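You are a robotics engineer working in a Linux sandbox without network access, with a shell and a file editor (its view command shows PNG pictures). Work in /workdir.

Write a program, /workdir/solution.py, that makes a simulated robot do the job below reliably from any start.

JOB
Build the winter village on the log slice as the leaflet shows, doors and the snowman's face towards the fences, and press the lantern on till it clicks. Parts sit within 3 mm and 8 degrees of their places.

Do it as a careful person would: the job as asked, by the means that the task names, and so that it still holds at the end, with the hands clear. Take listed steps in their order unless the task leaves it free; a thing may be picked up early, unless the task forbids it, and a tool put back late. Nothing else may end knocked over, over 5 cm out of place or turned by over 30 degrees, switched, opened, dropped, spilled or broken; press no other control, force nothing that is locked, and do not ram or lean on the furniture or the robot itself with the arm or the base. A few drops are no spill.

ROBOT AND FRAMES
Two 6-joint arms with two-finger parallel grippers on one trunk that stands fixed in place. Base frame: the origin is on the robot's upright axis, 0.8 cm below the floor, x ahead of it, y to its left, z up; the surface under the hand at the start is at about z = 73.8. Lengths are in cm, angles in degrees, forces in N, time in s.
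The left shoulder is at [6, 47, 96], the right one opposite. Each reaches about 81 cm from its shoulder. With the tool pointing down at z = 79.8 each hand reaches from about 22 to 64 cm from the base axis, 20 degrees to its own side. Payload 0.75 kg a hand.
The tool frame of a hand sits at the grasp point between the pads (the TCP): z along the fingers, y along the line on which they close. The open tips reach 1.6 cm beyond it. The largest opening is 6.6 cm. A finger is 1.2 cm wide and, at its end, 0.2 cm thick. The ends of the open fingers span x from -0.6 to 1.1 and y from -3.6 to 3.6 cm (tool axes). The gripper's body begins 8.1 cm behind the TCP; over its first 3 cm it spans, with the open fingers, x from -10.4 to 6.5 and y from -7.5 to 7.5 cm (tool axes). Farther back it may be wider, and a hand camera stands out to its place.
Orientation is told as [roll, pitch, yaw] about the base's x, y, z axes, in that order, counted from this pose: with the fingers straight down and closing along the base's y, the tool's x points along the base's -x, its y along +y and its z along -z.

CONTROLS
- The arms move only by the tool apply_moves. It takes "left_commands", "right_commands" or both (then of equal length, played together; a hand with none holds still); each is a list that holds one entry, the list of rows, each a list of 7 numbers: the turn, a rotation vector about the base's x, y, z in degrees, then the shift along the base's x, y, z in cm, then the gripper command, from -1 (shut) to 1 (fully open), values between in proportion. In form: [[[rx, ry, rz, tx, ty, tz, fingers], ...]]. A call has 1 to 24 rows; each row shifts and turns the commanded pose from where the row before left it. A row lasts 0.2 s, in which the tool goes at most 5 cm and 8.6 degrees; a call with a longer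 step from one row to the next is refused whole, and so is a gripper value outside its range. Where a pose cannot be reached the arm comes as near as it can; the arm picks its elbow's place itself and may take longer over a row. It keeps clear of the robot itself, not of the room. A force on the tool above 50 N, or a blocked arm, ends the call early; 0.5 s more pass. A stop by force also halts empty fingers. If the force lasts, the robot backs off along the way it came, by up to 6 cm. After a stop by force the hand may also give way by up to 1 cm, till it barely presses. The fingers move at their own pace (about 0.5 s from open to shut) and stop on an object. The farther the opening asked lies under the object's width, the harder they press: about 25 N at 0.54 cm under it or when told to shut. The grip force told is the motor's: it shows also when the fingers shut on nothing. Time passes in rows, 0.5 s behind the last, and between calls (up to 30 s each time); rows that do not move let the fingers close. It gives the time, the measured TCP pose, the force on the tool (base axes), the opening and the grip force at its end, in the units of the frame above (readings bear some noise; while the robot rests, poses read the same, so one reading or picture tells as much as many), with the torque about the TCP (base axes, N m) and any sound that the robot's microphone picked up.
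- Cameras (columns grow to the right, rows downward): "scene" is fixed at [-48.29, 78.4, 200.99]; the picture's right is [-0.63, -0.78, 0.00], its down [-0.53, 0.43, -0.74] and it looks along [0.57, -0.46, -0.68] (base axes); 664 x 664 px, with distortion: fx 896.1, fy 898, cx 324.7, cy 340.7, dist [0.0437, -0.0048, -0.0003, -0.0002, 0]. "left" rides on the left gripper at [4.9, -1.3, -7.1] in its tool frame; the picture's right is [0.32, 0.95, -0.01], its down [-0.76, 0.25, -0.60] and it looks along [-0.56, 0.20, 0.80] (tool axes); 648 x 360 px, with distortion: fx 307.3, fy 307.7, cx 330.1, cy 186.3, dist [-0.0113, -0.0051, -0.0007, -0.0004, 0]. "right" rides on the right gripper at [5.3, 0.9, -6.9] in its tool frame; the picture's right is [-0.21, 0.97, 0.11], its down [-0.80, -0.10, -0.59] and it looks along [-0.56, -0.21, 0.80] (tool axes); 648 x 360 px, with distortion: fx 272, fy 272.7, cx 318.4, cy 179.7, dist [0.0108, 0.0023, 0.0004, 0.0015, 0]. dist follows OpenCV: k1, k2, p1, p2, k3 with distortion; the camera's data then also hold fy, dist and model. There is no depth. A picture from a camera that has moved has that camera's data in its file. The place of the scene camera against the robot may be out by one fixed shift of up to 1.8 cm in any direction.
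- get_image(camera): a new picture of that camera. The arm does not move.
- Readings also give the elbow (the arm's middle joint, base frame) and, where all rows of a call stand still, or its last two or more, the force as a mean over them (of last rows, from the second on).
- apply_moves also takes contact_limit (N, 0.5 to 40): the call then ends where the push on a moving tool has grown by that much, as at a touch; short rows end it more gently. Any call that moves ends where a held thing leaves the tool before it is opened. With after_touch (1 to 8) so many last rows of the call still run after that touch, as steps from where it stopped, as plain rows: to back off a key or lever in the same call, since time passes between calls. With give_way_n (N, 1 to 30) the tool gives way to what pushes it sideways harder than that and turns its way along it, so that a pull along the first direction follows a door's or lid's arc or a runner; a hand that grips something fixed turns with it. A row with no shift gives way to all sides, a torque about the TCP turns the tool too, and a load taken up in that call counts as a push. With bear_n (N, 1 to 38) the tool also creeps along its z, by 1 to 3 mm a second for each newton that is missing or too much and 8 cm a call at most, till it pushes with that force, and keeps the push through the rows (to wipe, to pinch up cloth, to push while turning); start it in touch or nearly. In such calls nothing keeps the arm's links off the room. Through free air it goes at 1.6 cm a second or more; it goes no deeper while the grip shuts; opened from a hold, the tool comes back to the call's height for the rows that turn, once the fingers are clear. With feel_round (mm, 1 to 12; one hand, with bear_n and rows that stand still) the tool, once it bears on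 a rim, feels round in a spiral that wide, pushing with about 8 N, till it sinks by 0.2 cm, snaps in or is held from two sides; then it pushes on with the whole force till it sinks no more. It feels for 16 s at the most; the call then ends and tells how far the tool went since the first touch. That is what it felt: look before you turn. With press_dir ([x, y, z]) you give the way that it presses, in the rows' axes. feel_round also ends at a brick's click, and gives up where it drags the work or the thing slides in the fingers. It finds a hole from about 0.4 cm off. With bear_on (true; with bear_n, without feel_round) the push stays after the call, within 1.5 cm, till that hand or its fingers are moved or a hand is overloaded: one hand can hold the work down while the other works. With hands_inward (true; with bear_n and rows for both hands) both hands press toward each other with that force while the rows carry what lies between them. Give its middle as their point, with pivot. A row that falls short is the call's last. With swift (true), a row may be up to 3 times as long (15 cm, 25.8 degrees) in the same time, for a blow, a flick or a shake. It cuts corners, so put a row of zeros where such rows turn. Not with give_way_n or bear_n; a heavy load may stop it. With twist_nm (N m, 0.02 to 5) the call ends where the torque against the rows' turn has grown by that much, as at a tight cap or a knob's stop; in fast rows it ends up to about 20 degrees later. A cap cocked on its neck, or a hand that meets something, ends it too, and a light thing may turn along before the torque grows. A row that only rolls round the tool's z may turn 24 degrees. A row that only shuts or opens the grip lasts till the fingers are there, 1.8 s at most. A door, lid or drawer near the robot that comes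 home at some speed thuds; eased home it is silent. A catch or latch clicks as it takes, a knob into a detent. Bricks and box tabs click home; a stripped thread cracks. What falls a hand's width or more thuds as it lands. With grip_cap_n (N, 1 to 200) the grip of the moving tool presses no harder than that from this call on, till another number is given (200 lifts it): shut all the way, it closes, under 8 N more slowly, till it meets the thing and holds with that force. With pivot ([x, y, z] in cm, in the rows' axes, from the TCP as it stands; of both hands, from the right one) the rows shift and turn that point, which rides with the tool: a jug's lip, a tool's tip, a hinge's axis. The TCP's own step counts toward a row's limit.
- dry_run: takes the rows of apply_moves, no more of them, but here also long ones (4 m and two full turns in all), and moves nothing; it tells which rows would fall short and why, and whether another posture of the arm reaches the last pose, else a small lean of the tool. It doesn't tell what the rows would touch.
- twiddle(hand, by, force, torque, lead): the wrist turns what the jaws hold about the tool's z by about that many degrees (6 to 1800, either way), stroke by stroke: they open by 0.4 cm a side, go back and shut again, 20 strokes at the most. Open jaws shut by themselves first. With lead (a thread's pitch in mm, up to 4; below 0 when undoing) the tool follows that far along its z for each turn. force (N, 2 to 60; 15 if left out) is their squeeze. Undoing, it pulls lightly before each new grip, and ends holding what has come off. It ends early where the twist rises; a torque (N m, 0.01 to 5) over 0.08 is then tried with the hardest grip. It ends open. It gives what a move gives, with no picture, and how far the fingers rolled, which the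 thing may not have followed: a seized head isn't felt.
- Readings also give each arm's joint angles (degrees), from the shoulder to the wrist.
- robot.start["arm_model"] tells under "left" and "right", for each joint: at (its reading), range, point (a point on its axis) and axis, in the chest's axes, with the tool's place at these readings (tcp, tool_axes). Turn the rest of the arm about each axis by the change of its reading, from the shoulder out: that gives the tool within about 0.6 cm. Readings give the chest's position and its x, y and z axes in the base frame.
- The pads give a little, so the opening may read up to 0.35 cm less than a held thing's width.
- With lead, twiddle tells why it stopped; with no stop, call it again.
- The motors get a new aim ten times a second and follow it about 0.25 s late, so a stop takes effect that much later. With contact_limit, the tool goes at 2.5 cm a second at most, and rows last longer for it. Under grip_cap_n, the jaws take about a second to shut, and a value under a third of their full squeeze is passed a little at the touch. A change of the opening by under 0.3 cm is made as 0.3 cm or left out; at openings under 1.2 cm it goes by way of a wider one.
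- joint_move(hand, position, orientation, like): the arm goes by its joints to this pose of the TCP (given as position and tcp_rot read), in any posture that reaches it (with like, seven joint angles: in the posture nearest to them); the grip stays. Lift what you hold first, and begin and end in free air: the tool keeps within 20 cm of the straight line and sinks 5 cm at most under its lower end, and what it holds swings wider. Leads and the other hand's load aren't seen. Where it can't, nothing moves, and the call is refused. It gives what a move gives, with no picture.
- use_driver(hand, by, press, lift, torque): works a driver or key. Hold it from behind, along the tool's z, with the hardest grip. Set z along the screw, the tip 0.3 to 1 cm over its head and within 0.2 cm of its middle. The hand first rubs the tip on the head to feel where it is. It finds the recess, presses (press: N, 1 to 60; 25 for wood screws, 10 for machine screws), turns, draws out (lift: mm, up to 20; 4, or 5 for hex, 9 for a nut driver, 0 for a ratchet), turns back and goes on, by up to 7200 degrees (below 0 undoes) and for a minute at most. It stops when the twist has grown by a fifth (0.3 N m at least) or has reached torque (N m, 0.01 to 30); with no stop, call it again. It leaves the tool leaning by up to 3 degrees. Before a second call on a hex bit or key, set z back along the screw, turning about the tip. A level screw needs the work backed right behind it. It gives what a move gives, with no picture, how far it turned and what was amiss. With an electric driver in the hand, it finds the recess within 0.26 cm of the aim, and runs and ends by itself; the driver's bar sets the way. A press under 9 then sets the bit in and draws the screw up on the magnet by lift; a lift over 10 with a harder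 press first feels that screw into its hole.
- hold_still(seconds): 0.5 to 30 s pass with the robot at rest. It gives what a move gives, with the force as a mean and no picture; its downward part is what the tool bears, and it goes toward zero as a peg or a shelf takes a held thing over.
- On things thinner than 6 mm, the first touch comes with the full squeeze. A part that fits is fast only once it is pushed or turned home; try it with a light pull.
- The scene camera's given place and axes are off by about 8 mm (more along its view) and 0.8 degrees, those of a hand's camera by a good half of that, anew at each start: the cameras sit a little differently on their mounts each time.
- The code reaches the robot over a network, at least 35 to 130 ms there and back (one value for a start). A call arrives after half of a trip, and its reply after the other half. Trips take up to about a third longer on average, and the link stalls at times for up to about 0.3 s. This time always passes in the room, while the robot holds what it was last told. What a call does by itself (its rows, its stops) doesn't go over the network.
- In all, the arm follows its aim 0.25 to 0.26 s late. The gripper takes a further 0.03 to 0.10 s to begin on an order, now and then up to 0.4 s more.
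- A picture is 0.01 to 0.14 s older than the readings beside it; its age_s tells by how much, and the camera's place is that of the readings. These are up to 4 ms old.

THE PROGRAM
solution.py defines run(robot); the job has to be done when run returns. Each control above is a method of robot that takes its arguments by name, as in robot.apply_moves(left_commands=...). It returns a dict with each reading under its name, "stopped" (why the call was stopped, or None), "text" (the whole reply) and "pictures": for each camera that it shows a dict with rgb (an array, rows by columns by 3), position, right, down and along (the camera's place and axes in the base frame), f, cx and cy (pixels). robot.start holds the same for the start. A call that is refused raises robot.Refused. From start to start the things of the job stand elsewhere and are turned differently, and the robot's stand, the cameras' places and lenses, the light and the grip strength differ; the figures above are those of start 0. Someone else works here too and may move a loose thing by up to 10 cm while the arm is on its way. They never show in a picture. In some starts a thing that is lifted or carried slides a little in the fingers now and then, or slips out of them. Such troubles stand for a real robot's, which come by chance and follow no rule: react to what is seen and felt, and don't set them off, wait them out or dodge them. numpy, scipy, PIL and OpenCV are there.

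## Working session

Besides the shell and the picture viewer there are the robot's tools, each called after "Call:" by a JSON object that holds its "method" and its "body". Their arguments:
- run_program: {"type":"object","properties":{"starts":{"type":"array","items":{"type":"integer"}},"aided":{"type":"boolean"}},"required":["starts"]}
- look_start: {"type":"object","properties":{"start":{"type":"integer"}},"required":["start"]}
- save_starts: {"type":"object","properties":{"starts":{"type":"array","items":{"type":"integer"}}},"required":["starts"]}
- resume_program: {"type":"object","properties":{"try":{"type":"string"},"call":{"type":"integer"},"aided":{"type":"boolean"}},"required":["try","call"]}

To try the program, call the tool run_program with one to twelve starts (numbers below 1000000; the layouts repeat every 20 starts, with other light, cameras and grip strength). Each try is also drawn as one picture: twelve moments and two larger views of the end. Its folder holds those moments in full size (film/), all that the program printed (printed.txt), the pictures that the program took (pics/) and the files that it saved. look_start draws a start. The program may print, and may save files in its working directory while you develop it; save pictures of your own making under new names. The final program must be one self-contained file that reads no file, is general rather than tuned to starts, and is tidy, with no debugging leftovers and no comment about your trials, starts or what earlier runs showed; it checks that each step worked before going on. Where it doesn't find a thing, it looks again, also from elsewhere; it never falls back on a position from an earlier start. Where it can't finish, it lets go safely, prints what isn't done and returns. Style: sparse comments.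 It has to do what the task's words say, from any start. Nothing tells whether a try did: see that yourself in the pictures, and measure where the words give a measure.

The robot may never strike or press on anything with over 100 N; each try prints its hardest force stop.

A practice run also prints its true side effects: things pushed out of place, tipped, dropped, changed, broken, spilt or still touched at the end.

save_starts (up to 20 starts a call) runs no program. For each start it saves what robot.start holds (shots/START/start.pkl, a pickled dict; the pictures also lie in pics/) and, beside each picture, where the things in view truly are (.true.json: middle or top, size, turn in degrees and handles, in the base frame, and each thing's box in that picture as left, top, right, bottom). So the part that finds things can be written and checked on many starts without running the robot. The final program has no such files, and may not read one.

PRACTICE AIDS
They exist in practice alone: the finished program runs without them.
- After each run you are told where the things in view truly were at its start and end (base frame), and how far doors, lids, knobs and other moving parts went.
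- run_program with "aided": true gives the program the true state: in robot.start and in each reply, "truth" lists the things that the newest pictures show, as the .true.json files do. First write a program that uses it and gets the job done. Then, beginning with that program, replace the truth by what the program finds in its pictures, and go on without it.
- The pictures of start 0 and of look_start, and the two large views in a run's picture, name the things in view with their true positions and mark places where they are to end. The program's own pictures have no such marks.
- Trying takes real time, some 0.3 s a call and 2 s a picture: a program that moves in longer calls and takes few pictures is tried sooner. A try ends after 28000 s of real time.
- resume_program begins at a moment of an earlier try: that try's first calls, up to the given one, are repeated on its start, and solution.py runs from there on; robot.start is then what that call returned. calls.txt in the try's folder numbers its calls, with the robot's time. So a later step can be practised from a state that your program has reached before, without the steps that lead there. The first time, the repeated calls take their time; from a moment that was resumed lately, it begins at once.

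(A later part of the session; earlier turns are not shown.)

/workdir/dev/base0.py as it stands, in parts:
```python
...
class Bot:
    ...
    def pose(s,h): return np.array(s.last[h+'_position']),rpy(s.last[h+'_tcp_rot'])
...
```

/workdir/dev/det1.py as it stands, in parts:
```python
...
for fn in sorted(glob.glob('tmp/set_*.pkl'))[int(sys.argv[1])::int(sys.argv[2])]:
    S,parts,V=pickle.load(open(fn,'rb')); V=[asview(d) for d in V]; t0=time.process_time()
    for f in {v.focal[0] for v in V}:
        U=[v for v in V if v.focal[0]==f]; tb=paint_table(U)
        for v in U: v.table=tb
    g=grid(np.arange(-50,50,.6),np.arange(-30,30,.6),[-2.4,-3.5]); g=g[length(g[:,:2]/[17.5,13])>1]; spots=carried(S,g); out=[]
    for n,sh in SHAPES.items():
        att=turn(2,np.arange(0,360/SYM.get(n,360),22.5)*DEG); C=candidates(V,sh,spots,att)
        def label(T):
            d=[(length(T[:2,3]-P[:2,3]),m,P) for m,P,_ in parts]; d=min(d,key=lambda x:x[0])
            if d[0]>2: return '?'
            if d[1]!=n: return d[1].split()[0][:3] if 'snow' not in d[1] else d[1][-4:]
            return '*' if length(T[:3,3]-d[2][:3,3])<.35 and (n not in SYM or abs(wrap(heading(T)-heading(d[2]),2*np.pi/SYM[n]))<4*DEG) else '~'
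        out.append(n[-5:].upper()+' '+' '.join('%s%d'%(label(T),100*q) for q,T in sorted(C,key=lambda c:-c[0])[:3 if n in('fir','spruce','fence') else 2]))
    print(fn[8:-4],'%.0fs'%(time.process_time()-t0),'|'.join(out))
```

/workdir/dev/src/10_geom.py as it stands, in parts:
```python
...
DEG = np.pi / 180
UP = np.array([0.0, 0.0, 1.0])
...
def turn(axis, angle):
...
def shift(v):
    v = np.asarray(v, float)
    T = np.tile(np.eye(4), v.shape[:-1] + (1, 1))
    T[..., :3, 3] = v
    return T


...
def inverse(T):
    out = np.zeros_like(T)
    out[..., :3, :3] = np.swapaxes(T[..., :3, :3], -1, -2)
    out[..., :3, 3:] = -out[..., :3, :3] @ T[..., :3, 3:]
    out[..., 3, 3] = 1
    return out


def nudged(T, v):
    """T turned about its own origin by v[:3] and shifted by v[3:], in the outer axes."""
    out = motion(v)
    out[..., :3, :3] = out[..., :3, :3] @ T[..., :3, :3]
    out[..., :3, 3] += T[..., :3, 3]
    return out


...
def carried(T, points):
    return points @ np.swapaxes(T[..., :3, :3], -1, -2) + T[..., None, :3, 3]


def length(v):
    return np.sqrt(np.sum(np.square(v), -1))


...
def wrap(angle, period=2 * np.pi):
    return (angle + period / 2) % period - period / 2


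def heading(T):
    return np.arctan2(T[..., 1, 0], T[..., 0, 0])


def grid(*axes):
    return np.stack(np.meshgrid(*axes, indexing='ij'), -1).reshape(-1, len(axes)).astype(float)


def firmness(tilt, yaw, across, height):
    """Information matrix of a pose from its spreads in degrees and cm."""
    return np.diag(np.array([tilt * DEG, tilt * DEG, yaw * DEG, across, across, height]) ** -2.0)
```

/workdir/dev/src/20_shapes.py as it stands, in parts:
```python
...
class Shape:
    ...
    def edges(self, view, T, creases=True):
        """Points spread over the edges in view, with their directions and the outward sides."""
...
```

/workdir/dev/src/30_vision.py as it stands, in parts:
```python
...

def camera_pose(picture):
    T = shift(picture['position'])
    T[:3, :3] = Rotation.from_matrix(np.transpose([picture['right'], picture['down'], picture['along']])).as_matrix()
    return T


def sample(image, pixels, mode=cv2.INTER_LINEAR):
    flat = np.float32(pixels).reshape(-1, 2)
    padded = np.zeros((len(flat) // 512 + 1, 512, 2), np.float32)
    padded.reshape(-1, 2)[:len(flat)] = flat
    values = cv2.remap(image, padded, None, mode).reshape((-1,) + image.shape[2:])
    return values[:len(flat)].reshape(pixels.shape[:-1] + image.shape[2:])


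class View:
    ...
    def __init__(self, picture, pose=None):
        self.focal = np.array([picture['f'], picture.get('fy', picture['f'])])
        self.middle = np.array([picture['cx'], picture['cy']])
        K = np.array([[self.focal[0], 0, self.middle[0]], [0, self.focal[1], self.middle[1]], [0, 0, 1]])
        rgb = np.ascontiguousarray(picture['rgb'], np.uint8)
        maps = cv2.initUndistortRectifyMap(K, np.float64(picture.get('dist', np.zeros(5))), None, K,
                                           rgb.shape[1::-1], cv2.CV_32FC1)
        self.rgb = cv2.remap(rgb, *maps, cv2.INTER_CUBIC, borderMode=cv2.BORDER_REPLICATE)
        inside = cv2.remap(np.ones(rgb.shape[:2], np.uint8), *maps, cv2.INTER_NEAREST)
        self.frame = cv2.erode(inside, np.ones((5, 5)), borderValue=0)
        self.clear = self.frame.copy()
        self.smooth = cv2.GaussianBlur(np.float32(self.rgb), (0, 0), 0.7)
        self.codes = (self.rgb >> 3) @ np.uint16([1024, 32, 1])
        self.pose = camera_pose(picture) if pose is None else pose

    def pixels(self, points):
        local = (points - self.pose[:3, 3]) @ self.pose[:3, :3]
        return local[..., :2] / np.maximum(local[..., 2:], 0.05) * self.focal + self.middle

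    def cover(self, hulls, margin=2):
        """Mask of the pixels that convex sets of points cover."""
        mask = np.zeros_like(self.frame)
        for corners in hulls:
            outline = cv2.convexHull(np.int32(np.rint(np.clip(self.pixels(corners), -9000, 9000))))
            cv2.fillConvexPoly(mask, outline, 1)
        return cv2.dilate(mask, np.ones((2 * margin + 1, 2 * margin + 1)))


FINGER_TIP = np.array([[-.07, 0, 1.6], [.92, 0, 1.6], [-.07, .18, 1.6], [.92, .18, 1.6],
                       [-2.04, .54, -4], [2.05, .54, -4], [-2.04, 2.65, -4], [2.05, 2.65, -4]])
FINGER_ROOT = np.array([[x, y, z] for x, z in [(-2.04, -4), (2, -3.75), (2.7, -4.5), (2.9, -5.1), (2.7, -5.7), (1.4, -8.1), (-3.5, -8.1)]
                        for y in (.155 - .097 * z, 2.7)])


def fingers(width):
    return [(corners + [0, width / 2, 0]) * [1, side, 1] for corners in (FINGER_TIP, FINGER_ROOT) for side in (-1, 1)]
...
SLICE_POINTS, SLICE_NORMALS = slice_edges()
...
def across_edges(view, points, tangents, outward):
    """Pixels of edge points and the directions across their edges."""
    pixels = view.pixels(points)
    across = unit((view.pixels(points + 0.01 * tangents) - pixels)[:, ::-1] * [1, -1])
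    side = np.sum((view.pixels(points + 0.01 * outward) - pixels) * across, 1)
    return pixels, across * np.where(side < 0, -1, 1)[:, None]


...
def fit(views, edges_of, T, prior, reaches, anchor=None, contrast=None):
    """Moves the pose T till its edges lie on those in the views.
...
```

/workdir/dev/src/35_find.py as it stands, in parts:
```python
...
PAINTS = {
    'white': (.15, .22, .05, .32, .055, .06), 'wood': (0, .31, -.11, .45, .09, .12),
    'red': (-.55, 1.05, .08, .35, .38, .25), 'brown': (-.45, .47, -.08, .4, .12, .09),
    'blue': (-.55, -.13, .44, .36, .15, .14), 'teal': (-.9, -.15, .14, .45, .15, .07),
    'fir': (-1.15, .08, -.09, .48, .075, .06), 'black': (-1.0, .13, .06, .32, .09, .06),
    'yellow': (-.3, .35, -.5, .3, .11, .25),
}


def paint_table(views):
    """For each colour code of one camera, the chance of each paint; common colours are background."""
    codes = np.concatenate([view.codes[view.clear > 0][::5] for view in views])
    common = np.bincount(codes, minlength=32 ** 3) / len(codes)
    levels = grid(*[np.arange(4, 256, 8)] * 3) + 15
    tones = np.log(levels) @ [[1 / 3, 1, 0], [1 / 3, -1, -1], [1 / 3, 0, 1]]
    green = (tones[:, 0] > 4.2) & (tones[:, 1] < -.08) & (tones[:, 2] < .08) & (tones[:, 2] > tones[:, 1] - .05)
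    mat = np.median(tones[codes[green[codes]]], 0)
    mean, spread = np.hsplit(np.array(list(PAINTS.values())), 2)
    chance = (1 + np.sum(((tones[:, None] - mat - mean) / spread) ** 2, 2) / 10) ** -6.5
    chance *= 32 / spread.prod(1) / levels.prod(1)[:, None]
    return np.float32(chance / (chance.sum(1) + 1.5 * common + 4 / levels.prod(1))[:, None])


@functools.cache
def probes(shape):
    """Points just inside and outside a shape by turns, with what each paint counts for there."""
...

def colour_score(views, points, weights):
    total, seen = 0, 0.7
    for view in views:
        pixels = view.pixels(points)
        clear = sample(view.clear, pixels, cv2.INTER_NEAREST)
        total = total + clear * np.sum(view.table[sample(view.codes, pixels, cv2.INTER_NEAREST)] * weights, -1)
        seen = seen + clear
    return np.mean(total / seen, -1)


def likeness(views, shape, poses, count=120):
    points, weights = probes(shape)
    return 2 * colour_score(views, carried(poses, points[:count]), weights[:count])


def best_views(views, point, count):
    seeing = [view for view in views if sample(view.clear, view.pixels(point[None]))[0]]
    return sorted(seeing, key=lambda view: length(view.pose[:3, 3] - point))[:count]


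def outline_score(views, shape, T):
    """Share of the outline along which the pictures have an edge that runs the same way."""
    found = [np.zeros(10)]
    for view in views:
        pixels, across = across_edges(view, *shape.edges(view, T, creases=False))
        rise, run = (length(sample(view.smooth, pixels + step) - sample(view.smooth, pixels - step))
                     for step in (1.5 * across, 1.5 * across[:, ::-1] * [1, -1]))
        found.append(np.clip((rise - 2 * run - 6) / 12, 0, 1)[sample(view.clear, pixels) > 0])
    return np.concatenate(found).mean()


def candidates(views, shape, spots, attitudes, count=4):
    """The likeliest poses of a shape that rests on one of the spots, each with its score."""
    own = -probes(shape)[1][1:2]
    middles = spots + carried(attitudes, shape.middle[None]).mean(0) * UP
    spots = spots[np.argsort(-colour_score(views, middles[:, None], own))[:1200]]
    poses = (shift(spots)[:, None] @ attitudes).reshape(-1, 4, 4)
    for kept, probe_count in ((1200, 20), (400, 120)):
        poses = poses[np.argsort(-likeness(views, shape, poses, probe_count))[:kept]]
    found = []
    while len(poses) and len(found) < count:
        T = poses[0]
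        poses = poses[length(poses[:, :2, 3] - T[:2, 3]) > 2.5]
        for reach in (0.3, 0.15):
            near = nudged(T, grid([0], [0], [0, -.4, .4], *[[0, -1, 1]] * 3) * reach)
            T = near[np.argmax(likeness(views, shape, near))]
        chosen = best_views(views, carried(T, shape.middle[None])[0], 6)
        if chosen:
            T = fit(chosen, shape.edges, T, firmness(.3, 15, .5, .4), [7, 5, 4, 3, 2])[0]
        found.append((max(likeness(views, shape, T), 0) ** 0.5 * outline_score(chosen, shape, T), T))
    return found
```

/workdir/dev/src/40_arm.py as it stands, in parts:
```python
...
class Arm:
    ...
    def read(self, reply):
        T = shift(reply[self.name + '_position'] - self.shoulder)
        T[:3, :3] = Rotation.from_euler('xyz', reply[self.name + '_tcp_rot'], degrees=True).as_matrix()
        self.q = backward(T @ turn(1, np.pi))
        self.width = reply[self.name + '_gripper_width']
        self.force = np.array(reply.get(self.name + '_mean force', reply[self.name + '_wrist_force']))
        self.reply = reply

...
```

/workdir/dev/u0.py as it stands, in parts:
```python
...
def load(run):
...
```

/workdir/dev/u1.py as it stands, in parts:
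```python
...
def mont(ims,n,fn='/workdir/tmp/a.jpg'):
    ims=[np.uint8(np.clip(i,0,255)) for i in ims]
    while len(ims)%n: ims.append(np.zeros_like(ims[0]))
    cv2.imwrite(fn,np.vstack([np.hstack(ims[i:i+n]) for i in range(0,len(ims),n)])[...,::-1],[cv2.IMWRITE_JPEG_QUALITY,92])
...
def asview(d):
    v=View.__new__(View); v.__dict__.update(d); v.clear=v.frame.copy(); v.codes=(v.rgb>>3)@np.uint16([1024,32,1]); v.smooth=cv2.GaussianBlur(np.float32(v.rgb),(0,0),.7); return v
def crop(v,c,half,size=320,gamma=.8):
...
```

View /workdir/tmp/a.jpg

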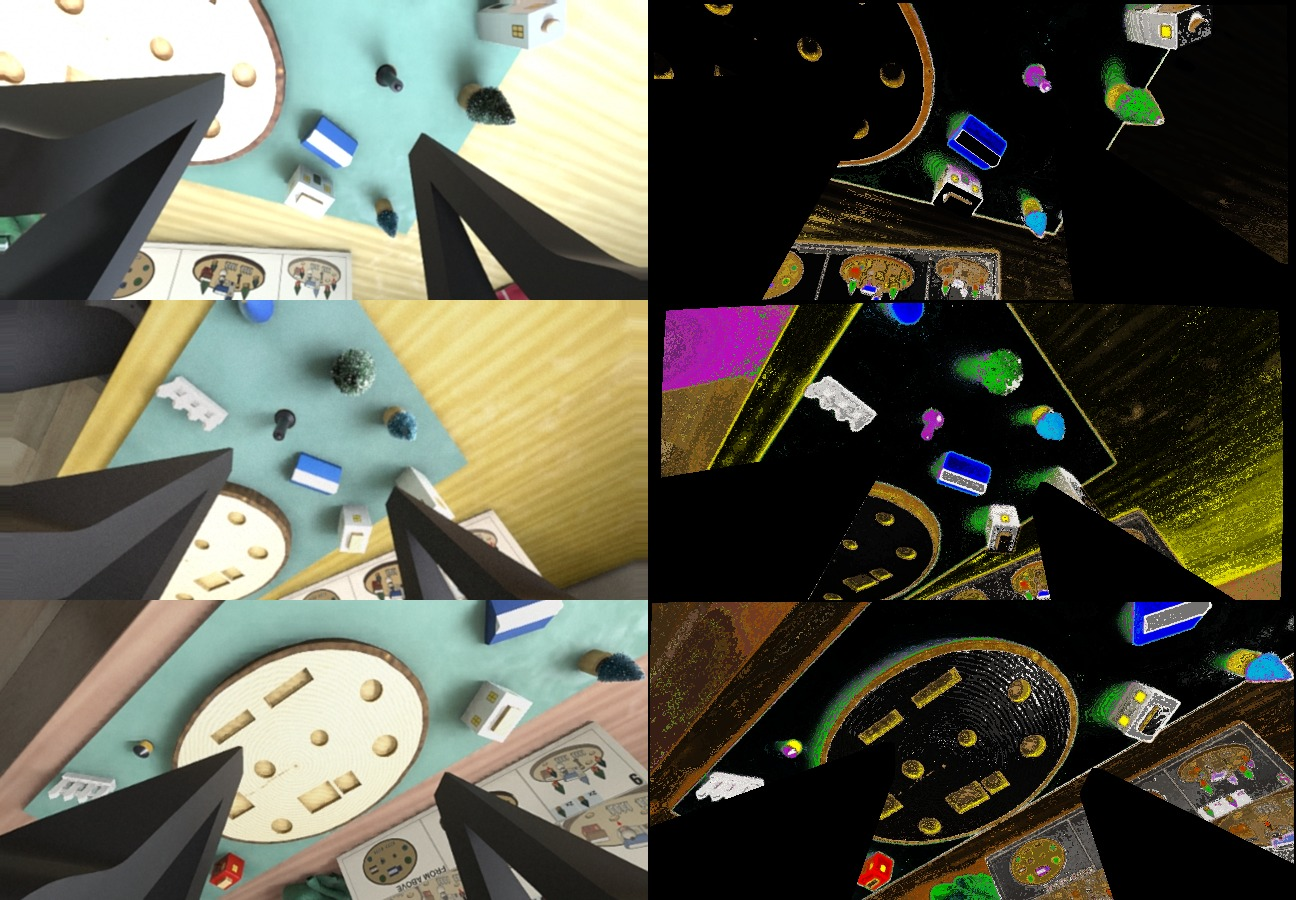

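```bash
cd /workdir && python3 - <<'EOF'
s=open('/workdir/dev/src/35_find.py').read()
s=s.replace("""    'yellow': (-.3, .35, -.5, .3, .11, .25),
""","""    'yellow': (-.3, .35, -.5, .3, .11, .25), 'shade': (-.35, .005, -.015, .33, .03, .03),
""")
a=s.index('def paint_table');b=s.index('@functools')
s=s[:a]+'''def paint_table(views):
    """For each colour code of one camera, the chance of each paint; common colours are background."""
    codes = np.concatenate([view.codes[view.clear & view.work > 0][::5] for view in views])
    common = np.bincount(codes, minlength=2 * ON_SLICE).reshape(2, -1)
    common = common / (common.sum(1, keepdims=True) + 1)
    levels = grid(*[np.arange(4, 256, 8)] * 3) + 15
    tones = np.log(levels) @ [[1 / 3, 1, 0], [1 / 3, -1, -1], [1 / 3, 0, 1]]
    seen = tones[codes[codes < ON_SLICE]]
    mat = np.median(seen[(seen[:, 0] > 4.2) & (seen[:, 1] < -.08)], 0)
    mean, spread = np.hsplit(np.array(list(PAINTS.values())), 2)
    chance = (1 + np.sum(((tones[:, None] - mat - mean) / spread) ** 2, 2) / 10) ** -6.5
    chance *= 32 / spread.prod(1) / levels.prod(1)[:, None]
    return np.float32(chance / (chance.sum(1) + common + 4 / levels.prod(1))[..., None]).reshape(-1, len(PAINTS))


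'''+s[b:]
a=s.index('def colour_score');b=s.index('def best_views')
s=s[:a]+'''def likeness(views, shape, poses, count=120):
    """How well the colours in and around a shape fit at each of the poses, from 0 to about 0.6."""
    points, weights = probes(shape)
    kinds, kind = np.unique(weights[:count], axis=0, return_inverse=True)
    points = np.float32(carried(poses, points[:count]))
    tables = {id(view.table): view.table for view in views}
    tables = {key: table @ kinds.T for key, table in tables.items()}
    total, seen = np.zeros(points.shape[:-1], np.float32), np.float32(0.7)
    for view in views:
        pixels = view.pixels(points)
        clear = sample(view.clear, pixels, cv2.INTER_NEAREST)
        total += clear * tables[id(view.table)][sample(view.codes, pixels, cv2.INTER_NEAREST), kind.ravel()]
        seen = seen + clear
    return 2 * np.mean(total / seen, -1)


'''+s[b:]
a=s.index('def candidates')
s=s[:a]+'''def slide_to_edges(views, shape, T, span):
    """The pose within span cm of T, on the same level, whose outline meets the most edges."""
    steps = np.linspace(-span, span, 9)
    moves = nudged(T, grid([0], [0], steps[::2] / 4, steps, steps, [0])) @ inverse(T)
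    scores = np.zeros(len(moves))
    for view in views:
        points, tangents, outward = shape.edges(view, T, creases=False)
        every = len(points) // 40 + 1
        across = across_edges(view, points[::every], tangents[::every], outward[::every])[1]
        across *= max(1.5, span / 5 * view.focal[0] / length(view.pose[:3, 3] - T[:3, 3]))
        scores += edge_presence(view, view.pixels(carried(moves, points[::every])), across).sum(1)
    return moves[np.argmax(scores)] @ T


def candidates(views, shape, spots, attitudes, count=4):
    """The likeliest poses of a shape that rests on one of the spots, each with its score."""
    rough = np.max([likeness(views, shape, shift(spots) @ attitude, 10) for attitude in attitudes[::4]], 0)
    poses = (shift(spots[np.argsort(-rough)[:500]])[:, None] @ attitudes).reshape(-1, 4, 4)
    for kept, probe_count in ((500, 30), (500, 120)):
        poses = poses[np.argsort(-likeness(views, shape, poses, probe_count))[:kept]]
    found = []
    while len(poses) and len(found) < count:
        T = poses[0]
        poses = poses[length(poses[:, :2, 3] - T[:2, 3]) > 3]
        chosen = best_views(views, carried(T, shape.middle[None])[0], 6)
        if chosen:
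            T = fit(chosen, shape.edges, slide_to_edges(chosen, shape, T, 0.8), firmness(.3, 10, .3, .08), [4, 3, 2])[0]
        found.append((max(likeness(chosen, shape, T), 0) ** 0.5 * outline_score(chosen, shape, T), T))
    return found
'''
a=s.index('def outline_score');b=s.index('def slide_to')
s=s[:a]+'''def edge_presence(view, pixels, across):
    rise, run = (length(sample(view.smooth, pixels + step) - sample(view.smooth, pixels - step))
                 for step in (across, across[:, ::-1] * [1, -1]))
    return np.clip((rise - 2 * run - 6) / 25, 0, 1) * sample(view.clear, pixels)


def outline_score(views, shape, T):
    """Share of the outline along which the pictures have an edge that runs the same way."""
    present, seen = 0, 10
    for view in views:
        pixels, across = across_edges(view, *shape.edges(view, T, creases=False))
        present += edge_presence(view, pixels, 1.5 * across).sum()
        seen += np.count_nonzero(sample(view.clear, pixels))
    return present / seen


'''+s[b:]
open('/workdir/dev/src/35_find.py','w').write(s)
s=open('/workdir/dev/src/30_vision.py').read()
s=s.replace("        self.codes = (self.rgb >> 3) @ np.uint16([1024, 32, 1])\n","")
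s=s.replace("""        local = (points - self.pose[:3, 3]) @ self.pose[:3, :3]
        return local[..., :2] / np.maximum(local[..., 2:], 0.05) * self.focal + self.middle
""","""        P = (self.K @ inverse(self.pose)[:3]).astype(points.dtype)
        u, v, depth = P[:, :3] @ points.reshape(-1, 3).T + P[:, 3:]
        depth = np.where(depth > 0.05, depth, 1e-3)
        return np.stack([u / depth, v / depth], -1).reshape(points.shape[:-1] + (2,))
""")
s=s.replace("        K = np.array([[self.focal","        K = self.K = np.array([[self.focal")
s=s.replace("""2 * margin + 1)))

""","""2 * margin + 1)))

    def encode(self, S):
        \"\"\"Gives each pixel a code for its colour and for whether the slice at S lies behind it.\"\"\"
        face = self.cover([carried(S, SLICE_POINTS)]).astype(np.uint16)
        self.codes = (self.rgb >> 3) @ np.uint16([1024, 32, 1]) + face * ON_SLICE
        area = carried(S, grid(np.arange(-44, 45, 4), np.arange(-18, 19, 4), [MAT]))
        self.work = self.cover([area[(area - self.pose[:3, 3]) @ self.pose[:3, 2] > 3]])

""",1)
s=s.replace("def camera_pose(","ON_SLICE = 32 ** 3\nRECESS, MAT, TABLE = -0.8, -2.4, -3.6  # heights from the slice's face\n\n\ndef camera_pose(")
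open('/workdir/dev/src/30_vision.py','w').write(s)
s=open('/workdir/dev/u1.py').read()
s=s.replace(" v.codes=(v.rgb>>3)@np.uint16([1024,32,1]);"," v.K=np.array([[v.focal[0],0,v.middle[0]],[0,v.focal[1],v.middle[1]],[0,0,1]]);")
open('/workdir/dev/u1.py','w').write(s)
s=open('/workdir/dev/det1.py').read()
s=s.replace("t0=time.process_time()\n","t0=time.process_time()\n    for v in V: v.encode(S)\n").replace("np.arange(-50,50,.6),np.arange(-30,30,.6),[-2.4,-3.5]","np.arange(-50,50,.7),np.arange(-30,30,.7),[-2.4]").replace("C=candidates(V,sh,spots,att)","C=candidates(V,sh,spots-.8*UP*(n=='lamp post'),att)")
open('/workdir/dev/det1.py','w').write(s)
EOF
export OMP_NUM_THREADS=1; python3 dev/det1.py 1 2 & python3 dev/det1.py 0 2; wait
```

```text
006_start0 1s FENCE ?7 ?7 ?7|TTAGE ~14 ?6|HURCH ?17 ?12|TOWER ?15 ?12|SPIRE *39 ?5| ROOF *35 ?2| ROOF *37 spi7| BODY head12 ?10| HEAD ~15 fen6|HAT *33 lam22| POST *25 ?7|NTERN ?21 lam15|PRUCE *30 *30 ?1|FIR *21 ~9 ?5
006_start11 2s FENCE *34 ?31 ?11|TTAGE *47 ~15|HURCH *30 ?10|TOWER *34 ?11|SPIRE *53 blu13| ROOF *36 ?10| ROOF *43 ?3| BODY *31 ?10| HEAD ?10 fen8|HAT lam33 *30| POST *45 ?2|NTERN ?33 lam13|PRUCE *26 *25 ?4|FIR *23 *17 ?1
006_start14 2s FENCE ?34 ?13 ?3|TTAGE *43 ?14|HURCH ?27 ?13|TOWER *39 ?16|SPIRE *55 ?9| ROOF *37 ?11| ROOF *48 ?13| BODY *30 ?11| HEAD *24 ?10|HAT *28 lam27| POST *38 hat7|NTERN ?42 ?20|PRUCE *35 *34 fir11|FIR *30 *20 ?7
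006_start18 2s FENCE *23 ?11 ?8|TTAGE *54 ?23|HURCH *26 tow9|TOWER ~9 ?9|SPIRE *65 ?8| ROOF *40 ?5| ROOF *37 ?10| BODY head10 tow10| HEAD hat9 ~7|HAT *42 lam29| POST *40 ?3|NTERN ?44 hat12|PRUCE *34 *26 ?5|FIR *21 *17 ?6
006_start4 2s FENCE ?24 ?15 ?11|TTAGE ~14 ~11|HURCH *22 ?7|TOWER ?15 ?14|SPIRE *61 blu9| ROOF *38 ~6| ROOF *37 ?10| BODY *24 ?10| HEAD *27 ?8|HAT lam29 *28| POST *43 ?8|NTERN ?28 spr9|PRUCE *37 *27 ?5|FIR *27 *18 ?6
006_start8 2s FENCE *33 ?18 bro11|TTAGE *43 ?13|HURCH head4 ?3|TOWER *16 body7|SPIRE *50 blu8| ROOF *44 ?12| ROOF spi6 spi4| BODY *29 head11| HEAD *30 bro7|HAT *36 ?10| POST *38 ?1|NTERN ?49 hat16|PRUCE *35 *25 fir12|FIR *27 *19 ?1
008_start11 2s FENCE ?31 ~29 chu9|TTAGE *42 ~6|HURCH *28 ?13|TOWER *31 ?14|SPIRE *72 ?19| ROOF *39 ?10| ROOF *45 spi6| BODY *31 ?13| HEAD *29 ?9|HAT *41 lam27| POST *34 ?1|NTERN ?31 lam13|PRUCE *28 *25 ?1|FIR *17 ?1 ?1
006_start1 2s FENCE ?31 ?26 ?21|TTAGE *36 ~11|HURCH tow14 ?14|TOWER ?14 ?10|SPIRE *46 ?7| ROOF *27 ?7| ROOF *39 spi9| BODY *36 ?13| HEAD *23 ?11|HAT *21 ?10| POST ?9 ?6|NTERN ?46 spr7|PRUCE *28 *28 fir7|FIR *24 *20 ?6
006_start12 2s FENCE ?41 *28 ?13|TTAGE *31 ?6|HURCH ?18 ?9|TOWER ~34 ?7|SPIRE *48 blu9| ROOF *31 ?10| ROOF *44 fen6| BODY *28 head10| HEAD *21 ?14|HAT *39 lam28| POST *43 ?4|NTERN ?44 cot14|PRUCE *32 *31 ?2|FIR *28 ~16 ?0
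006_start15 2s FENCE ?38 *30 ?16|TTAGE *42 ?7|HURCH *29 ?15|TOWER *45 ?28|SPIRE *54 ?8| ROOF *36 fir7| ROOF *36 spi3| BODY tow14 ?9| HEAD *30 ?9|HAT lam32 *22| POST *38 ?8|NTERN ?41 lam10|PRUCE *31 *28 fir7|FIR *21 *16 ?1
006_start3 2s FENCE ?31 *27 ?11|TTAGE *55 ?18|HURCH ?12 fen9|TOWER *32 ?12|SPIRE *56 blu12| ROOF *28 ?6| ROOF *43 spi8| BODY *31 tow10| HEAD *36 body10|HAT *44 lam31| POST *45 ?2|NTERN ?42 hat15|PRUCE *38 *33 fir11|FIR *30 *23 ?0
006_start7 2s FENCE *36 ?35 ?13|TTAGE *46 ?13|HURCH *32 ?7|TOWER *23 ?11|SPIRE *51 ?6| ROOF *38 ~7| ROOF *39 spi3| BODY ?9 fen9| HEAD *33 ?13|HAT *43 lam29| POST *46 hat9|NTERN ?39 fir7|PRUCE *33 *29 ~18|FIR *24 *17 spr7
006_start9 2s FENCE *27 ?26 tow12|TTAGE *41 ?9|HURCH *31 tow11|TOWER ~20 ~16|SPIRE *63 blu8| ROOF *36 ?7| ROOF *41 ~14| BODY *37 tow9| HEAD *30 body9|HAT *45 lam32| POST *39 ?1|NTERN ?38 spr14|PRUCE *29 *28 ?2|FIR *24 *18 ~18
008_start6 2s FENCE ?25 ~23 tow15|TTAGE *43 ?6|HURCH ?17 ?6|TOWER *31 ?12|SPIRE *69 ~13| ROOF *39 ?8| ROOF *45 ?14| BODY *44 fen9| HEAD *35 ?9|HAT *37 lam22| POST *24 ?4|NTERN ?45 ?12|PRUCE *34 *18 fir5|FIR ~22 *21 *14
```

```bash
cd /workdir && python3 - <<'EOF'
s=open('/workdir/dev/src/35_find.py').read()
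a=s.index('def candidates')
s=s[:a]+'''def peaks(points, scores, apart, count):
    order, found = np.argsort(-scores), []
    while len(order) and len(found) < count:
        found.append(order[0])
        order = order[length(points[order] - points[order[0]]) > apart]
    return found


def judge(views, shape, T):
    return max(likeness(views, shape, T), 0) ** 0.5 * outline_score(views, shape, T)


def candidates(views, shape, spots, attitudes, count=5):
    """The likeliest poses of a shape that rests on one of the spots, each with its score."""
    rough = np.max([likeness(views, shape, shift(spots) @ attitude, 20) for attitude in attitudes[::6]], 0)
    poses = []
    for spot in spots[peaks(spots, rough, 1.5, 4 * count)]:
        near = (shift(spot + grid([-.6, 0, .6], [-.6, 0, .6], [0]))[:, None] @ attitudes).reshape(-1, 4, 4)
        scores = likeness(best_views(views, spot + UP, 10), shape, near)
        poses.append((scores.max(), near[scores.argmax()]))
    scores, poses = map(np.array, zip(*poses))
    found = []
    for T in poses[peaks(poses[:, :3, 3], scores, 1, count)]:
        chosen = best_views(views, carried(T, shape.middle[None])[0], 7)
        if chosen:
            T = fit(chosen, shape.edges, slide_to_edges(chosen, shape, T, 0.8), firmness(.3, 10, .3, .08), [4, 3, 2])[0]
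            found.append((judge(chosen, shape, T), T))
    return found
'''
open('/workdir/dev/src/35_find.py','w').write(s)
s=open('/workdir/dev/det1.py').read()
a=s.index("        out.append(")
s=s[:a]+'''        C=sorted(C,key=lambda c:-c[0]); C=[C[i] for i in peaks(np.array([c[1][:3,3] for c in C]),np.array([c[0] for c in C]),2.5,4)]
        for m,P,met in parts:
            if m==n and met>0:
                k=[i for i,c in enumerate(C) if label(c[1])=='*' and length(c[1][:3,3]-P[:3,3])<1]; bv=best_views(V,P[:3,3]+sh.middle,7)
                if not k or k[0]>(n in('fir','spruce','fence','hat')): out.append(f'{n} views {len(bv)} true {judge(bv,sh,P):.2f} like {likeness(bv,sh,P):.2f}: '+' '.join('%s%d'%(label(T),100*q) for q,T in C[:3]))
    print(fn[8:-4],'%.0fs'%(time.process_time()-t0),' | '.join(out))
'''
open('/workdir/dev/det1.py','w').write(s)
EOF
export OMP_NUM_THREADS=1; python3 dev/det1.py 1 2 & python3 dev/det1.py 0 2; wait
```

```text
006_start0 2s church views 6 true 0.24 like 0.17: ?19 ?12 ?5 | snowman head views 2 true 0.09 like 0.03: ~14 fen6 ~6
006_start11 3s fence views 5 true 0.33 like 0.30: ?31 ?9 body3 | hat views 1 true 0.21 like 0.28: lam33 ~21 ?9
006_start14 3s fence views 3 true 0.22 like 0.25: ?34 ?17 ?11 | church views 7 true 0.27 like 0.19: ?15 ?14 fen6 | tower views 1 true 0.39 like 0.28: ~35 ?16 ?9
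006_start18 4s fence views 3 true 0.23 like 0.17: ?8 ?7 ?6 | church views 7 true 0.26 like 0.16: ~8 ?8 tow7 | tower views 5 true 0.28 like 0.18: ?10 ?6 ?5 | snowman head views 3 true 0.00 like -0.01: ~7 tow6 fen5
006_start4 3s fence views 2 true 0.18 like 0.10: ?24 ?12 ?10 | church views 7 true 0.27 like 0.23: ?9 ?9 tow7
006_start8 3s fence views 5 true 0.33 like 0.31: ?12 ?9 ?7
008_start11 4s fence views 6 true 0.36 like 0.42: ?32 ?18 ?12 | tower views 7 true 0.30 like 0.23: ?14 ?12 ?9 | fir views 1 true 0.15 like 0.05: *19 ~15 ?2
006_start1 3s fence views 4 true 0.26 like 0.26: ?18 ?15 ?11 | church views 7 true 0.22 like 0.12: ?14 ?8 ?6 | snowman head views 2 true 0.21 like 0.15: ?11 ?8 body6 | lamp post views 2 true 0.22 like 0.11: ?11 ?8 ?6
006_start12 3s church views 7 true 0.24 like 0.16: ?22 ?6 body5 | fir views 2 true 0.13 like 0.08: *28 ~16 ?3
006_start15 3s snowman body views 5 true 0.37 like 0.25: tow15 ?9 ?9 | fir views 3 true 0.18 like 0.15: *21 ~17 ?3
006_start3 3s 
006_start7 3s snowman body views 3 true 0.34 like 0.22: ?10 ?9 fen8
006_start9 3s fence views 4 true 0.28 like 0.25: ?18 tow13 ?5
008_start6 3s fence views 3 true 0.24 like 0.31: ~22 ?21 ?20 | church views 7 true 0.26 like 0.17: ?18 fen6 ?3
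```

```bash
cd /workdir && cat > dev/det3.py <<'EOF'
exec(open('dev/u1.py').read())
ims=[]
for run,n in (('006_start11','fence'),('006_start4','church'),('008_start11','tower'),('006_start15','snowman body')):
    S,parts,V=pickle.load(open(f'tmp/set_{run}.pkl','rb')); V=[asview(d) for d in V]
    for v in V: v.encode(S)
    for f in {v.focal[0] for v in V}:
        U=[v for v in V if v.focal[0]==f]; tb=paint_table(U)
        for v in U: v.table=tb
    g=grid(np.arange(-50,50,.7),np.arange(-30,30,.7),[-2.4]); spots=carried(S,g); sh=SHAPES[n]; P=[p for m,p,_ in parts if m==n][0]
    r=likeness(V,sh,shift(spots),20).reshape(143,86).T; im=cv2.resize(np.uint8(np.clip(r*600,0,255)),None,fx=5,fy=5,interpolation=0); im=np.dstack([im]*3)
    q=((inverse(S)@P)[:2,3]+[50,30])/.7*5+2; cv2.circle(im,(int(q[0]),int(q[1])),20,(255,0,0)); ims.append(im); print(likeness(V,sh,P,20),likeness(V,sh,P),r.max())
mont(ims,2)
EOF
python3 dev/det3.py
```

```text
0.3233394 0.3083405 0.2600473
0.21360245 0.22953297 0.27451828
0.1918304 0.2580802 0.30029938
0.28203243 0.24552219 0.33782297
```

View /workdir/tmp/a.jpg

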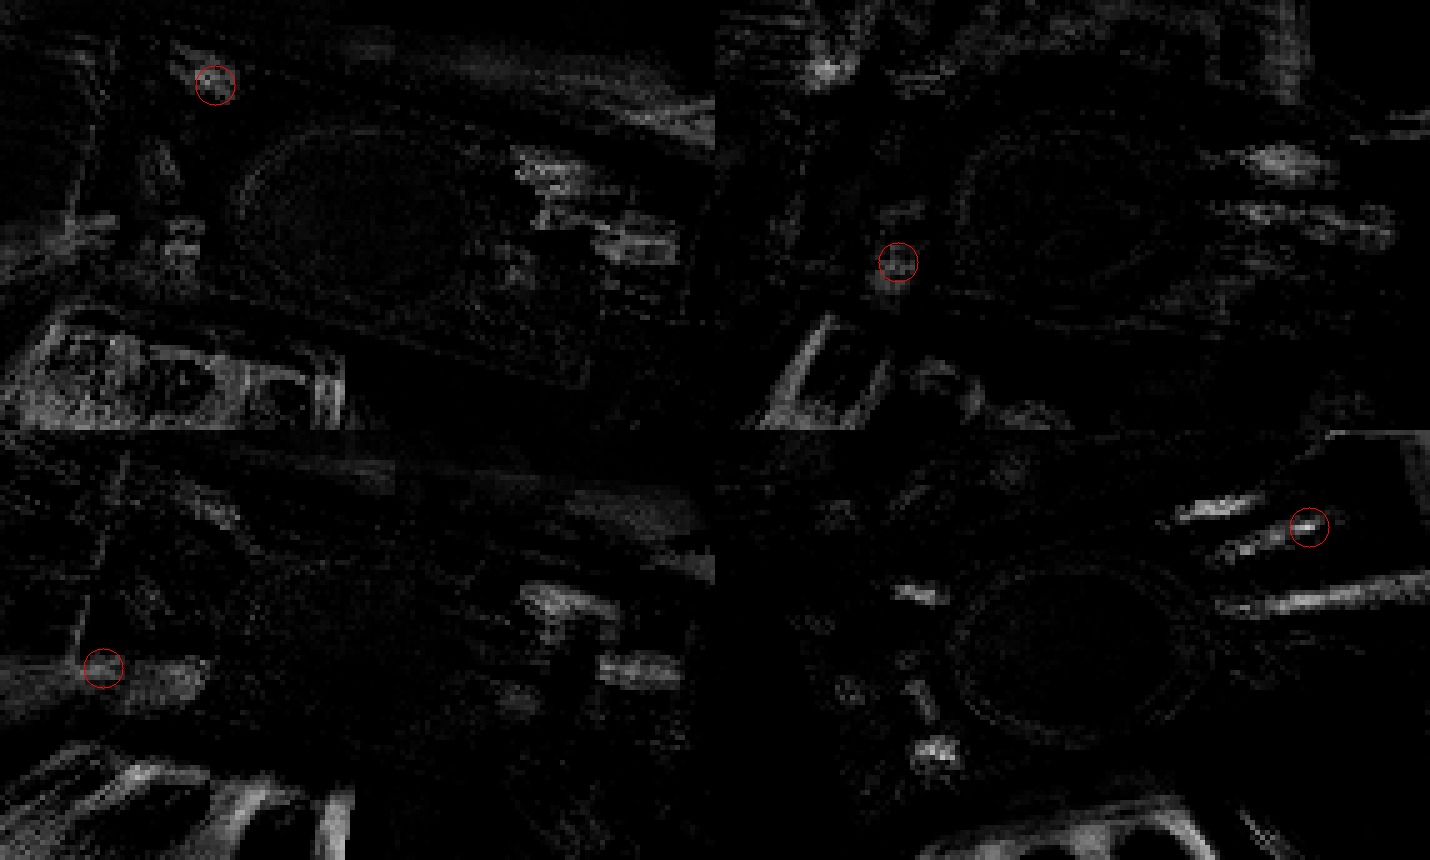

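```bash
cd /workdir && python3 - <<'EOF'
s=open('/workdir/dev/src/35_find.py').read()
s=s.replace("'shade': (-.35, .005, -.015, .33, .03, .03)","'mat': (-.3, .005, -.012, .33, .03, .03)")
s=s.replace("""    return np.float32(chance / (chance.sum(1) + common + 4 / levels.prod(1))[..., None]).reshape(-1, len(PAINTS))
""","""    total = chance.sum(1) + 4 / levels.prod(1)
    table = chance / (total + common)[..., None]
    table[..., -1] = chance[:, -1] / total
    return np.float32(table).reshape(-1, len(PAINTS))


def find_mat(views, S):
    \"\"\"The pose of the mat's top, turned about like the slice, and half its size.\"\"\"
    spots = grid(np.arange(-55, 55, 0.5), np.arange(-35, 35, 0.5), [MAT])
    votes = 0
    for view in views:
        pixels = view.pixels(carried(S, spots))
        votes = votes + sample(view.clear, pixels) * (view.table[sample(view.codes, pixels, cv2.INTER_NEAREST), -1] - 0.5)
    green = cv2.morphologyEx(np.uint8(votes > 0.3).reshape(220, 140), cv2.MORPH_OPEN, np.ones((5, 5)))
    labels = cv2.connectedComponents(green | (length(spots[:, :2] / [21, 14]) < 1).reshape(220, 140))[1]
    middle, size, angle = cv2.minAreaRect(np.float32(spots[((labels == labels[110, 70]) & (green > 0)).ravel(), :2]))
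    yaw = wrap((angle + 90 * (size[0] < size[1])) * DEG, np.pi)
    return S @ shift([*middle, MAT]) @ turn(2, yaw), np.sort(size)[::-1] / 2
""")
open('/workdir/dev/src/35_find.py','w').write(s)
EOF
cat >> dev/u1.py <<'EOF'
def loadset(run):
    S,parts,V=pickle.load(open(f'tmp/set_{run}.pkl','rb')); V=[asview(d) for d in V]
    for v in V: v.encode(S)
    for f in {v.focal[0] for v in V}:
        U=[v for v in V if v.focal[0]==f]; tb=paint_table(U)
        for v in U: v.table=tb
    return S,parts,V
EOF
cat > dev/leaf.py <<'EOF'
exec(open('dev/u1.py').read())
ims=[]
for run in ('006_start1','006_start3','006_start4','006_start7','006_start8','006_start9','006_start12','006_start15','006_start18','008_start6','008_start11'):
    S,parts,V=loadset(run); M,half=find_mat(V,S); G=[]
    for v in V:
        g=v.smooth.mean(2); g=cv2.GaussianBlur(g,(0,0),1.5)-cv2.GaussianBlur(g,(0,0),6); G.append(np.clip(g/15,-1,1)*cv2.erode(v.clear,np.ones((15,15))))
    uv=grid(np.arange(-40,40,.7),np.arange(2,26,.7)); best=[]
    def pl(uv,d,l,a): return carried(M@shift([0,half[1]+d,-1.2])@turn(2,a*DEG),np.c_[uv[:,0],uv[:,1]*np.sin(l*DEG),uv[:,1]*np.cos(l*DEG)])
    for d,l,a in grid(np.arange(1,13,.5),np.arange(10,56,2.5),[0]):
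        P=np.float32(pl(uv,d,l,a)); X=np.array([sample(g,v.pixels(P)) for g,v in zip(G,V)]); best.append(((X.sum(0)**2-(X**2).sum(0)).sum(),d,l,a))
    b=max(best); print(run,(inverse(S)@M)[:2,3],round(heading(inverse(S)@M)/DEG),half,np.array(b),'mat in base',M[:2,3],round(heading(M)/DEG))
    uv=grid(np.arange(32,-2,-.2),np.arange(-45,45,.2))[:,::-1]; P=pl(uv,*b[1:]); w=[sample(v.clear,v.pixels(P))[:,None]*1. for v in V]
    ims.append((sum(sample(v.smooth,v.pixels(P))*k for v,k in zip(V,w))/(sum(w)+1e-6)).reshape(170,450,3))
mont(ims[:9],3)
EOF
python3 dev/leaf.py
```

```text
006_start1 [ 0.3  -1.24] -13 [36.63 15.82] [13391.76     4.5     55.       0.  ] mat in base [46.61  2.84] -86
006_start3 [-1.08 -0.32] 16 [37.7  15.85] [15738.29     2.      32.5      0.  ] mat in base [40.64 13.1 ] -84
006_start4 [-6.06 -1.78] 10 [33.63 15.87] [13371.09     7.      55.       0.  ] mat in base [50.    7.53] -91
006_start7 [-2.16 -0.22] 15 [37.62 15.77] [14801.49     4.      55.       0.  ] mat in base [50.   14.08] -91
006_start8 [-1.58  0.03] 1 [37.62 15.79] [11180.37     6.5     55.       0.  ] mat in base [ 39.55 -11.65] -105
006_start9 [-1.83  1.01] -9 [37.65 15.82] [13822.57     2.      35.       0.  ] mat in base [46.37 17.4 ] -78
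006_start12 [-0.19 -1.44] -14 [37.59 15.75] [11178.24     4.      55.       0.  ] mat in base [42.95  3.93] -100
006_start15 [ 1.82 -1.69] -17 [37.72 15.83] [12745.19     8.      55.       0.  ] mat in base [46.29 -5.62] -99
006_start18 [1.29 0.46] -15 [37.65 15.85] [11808.89     5.      35.       0.  ] mat in base [45.49  7.03] -86
008_start6 [-1.75  1.  ] -14 [37.59 15.83] [24736.12     5.5     47.5      0.  ] mat in base [46.18 -0.61] -94
008_start11 [-1.36 -2.01] 15 [37.67 15.83] [28301.01     7.5     37.5      0.  ] mat in base [38.24 11.34] -81
```

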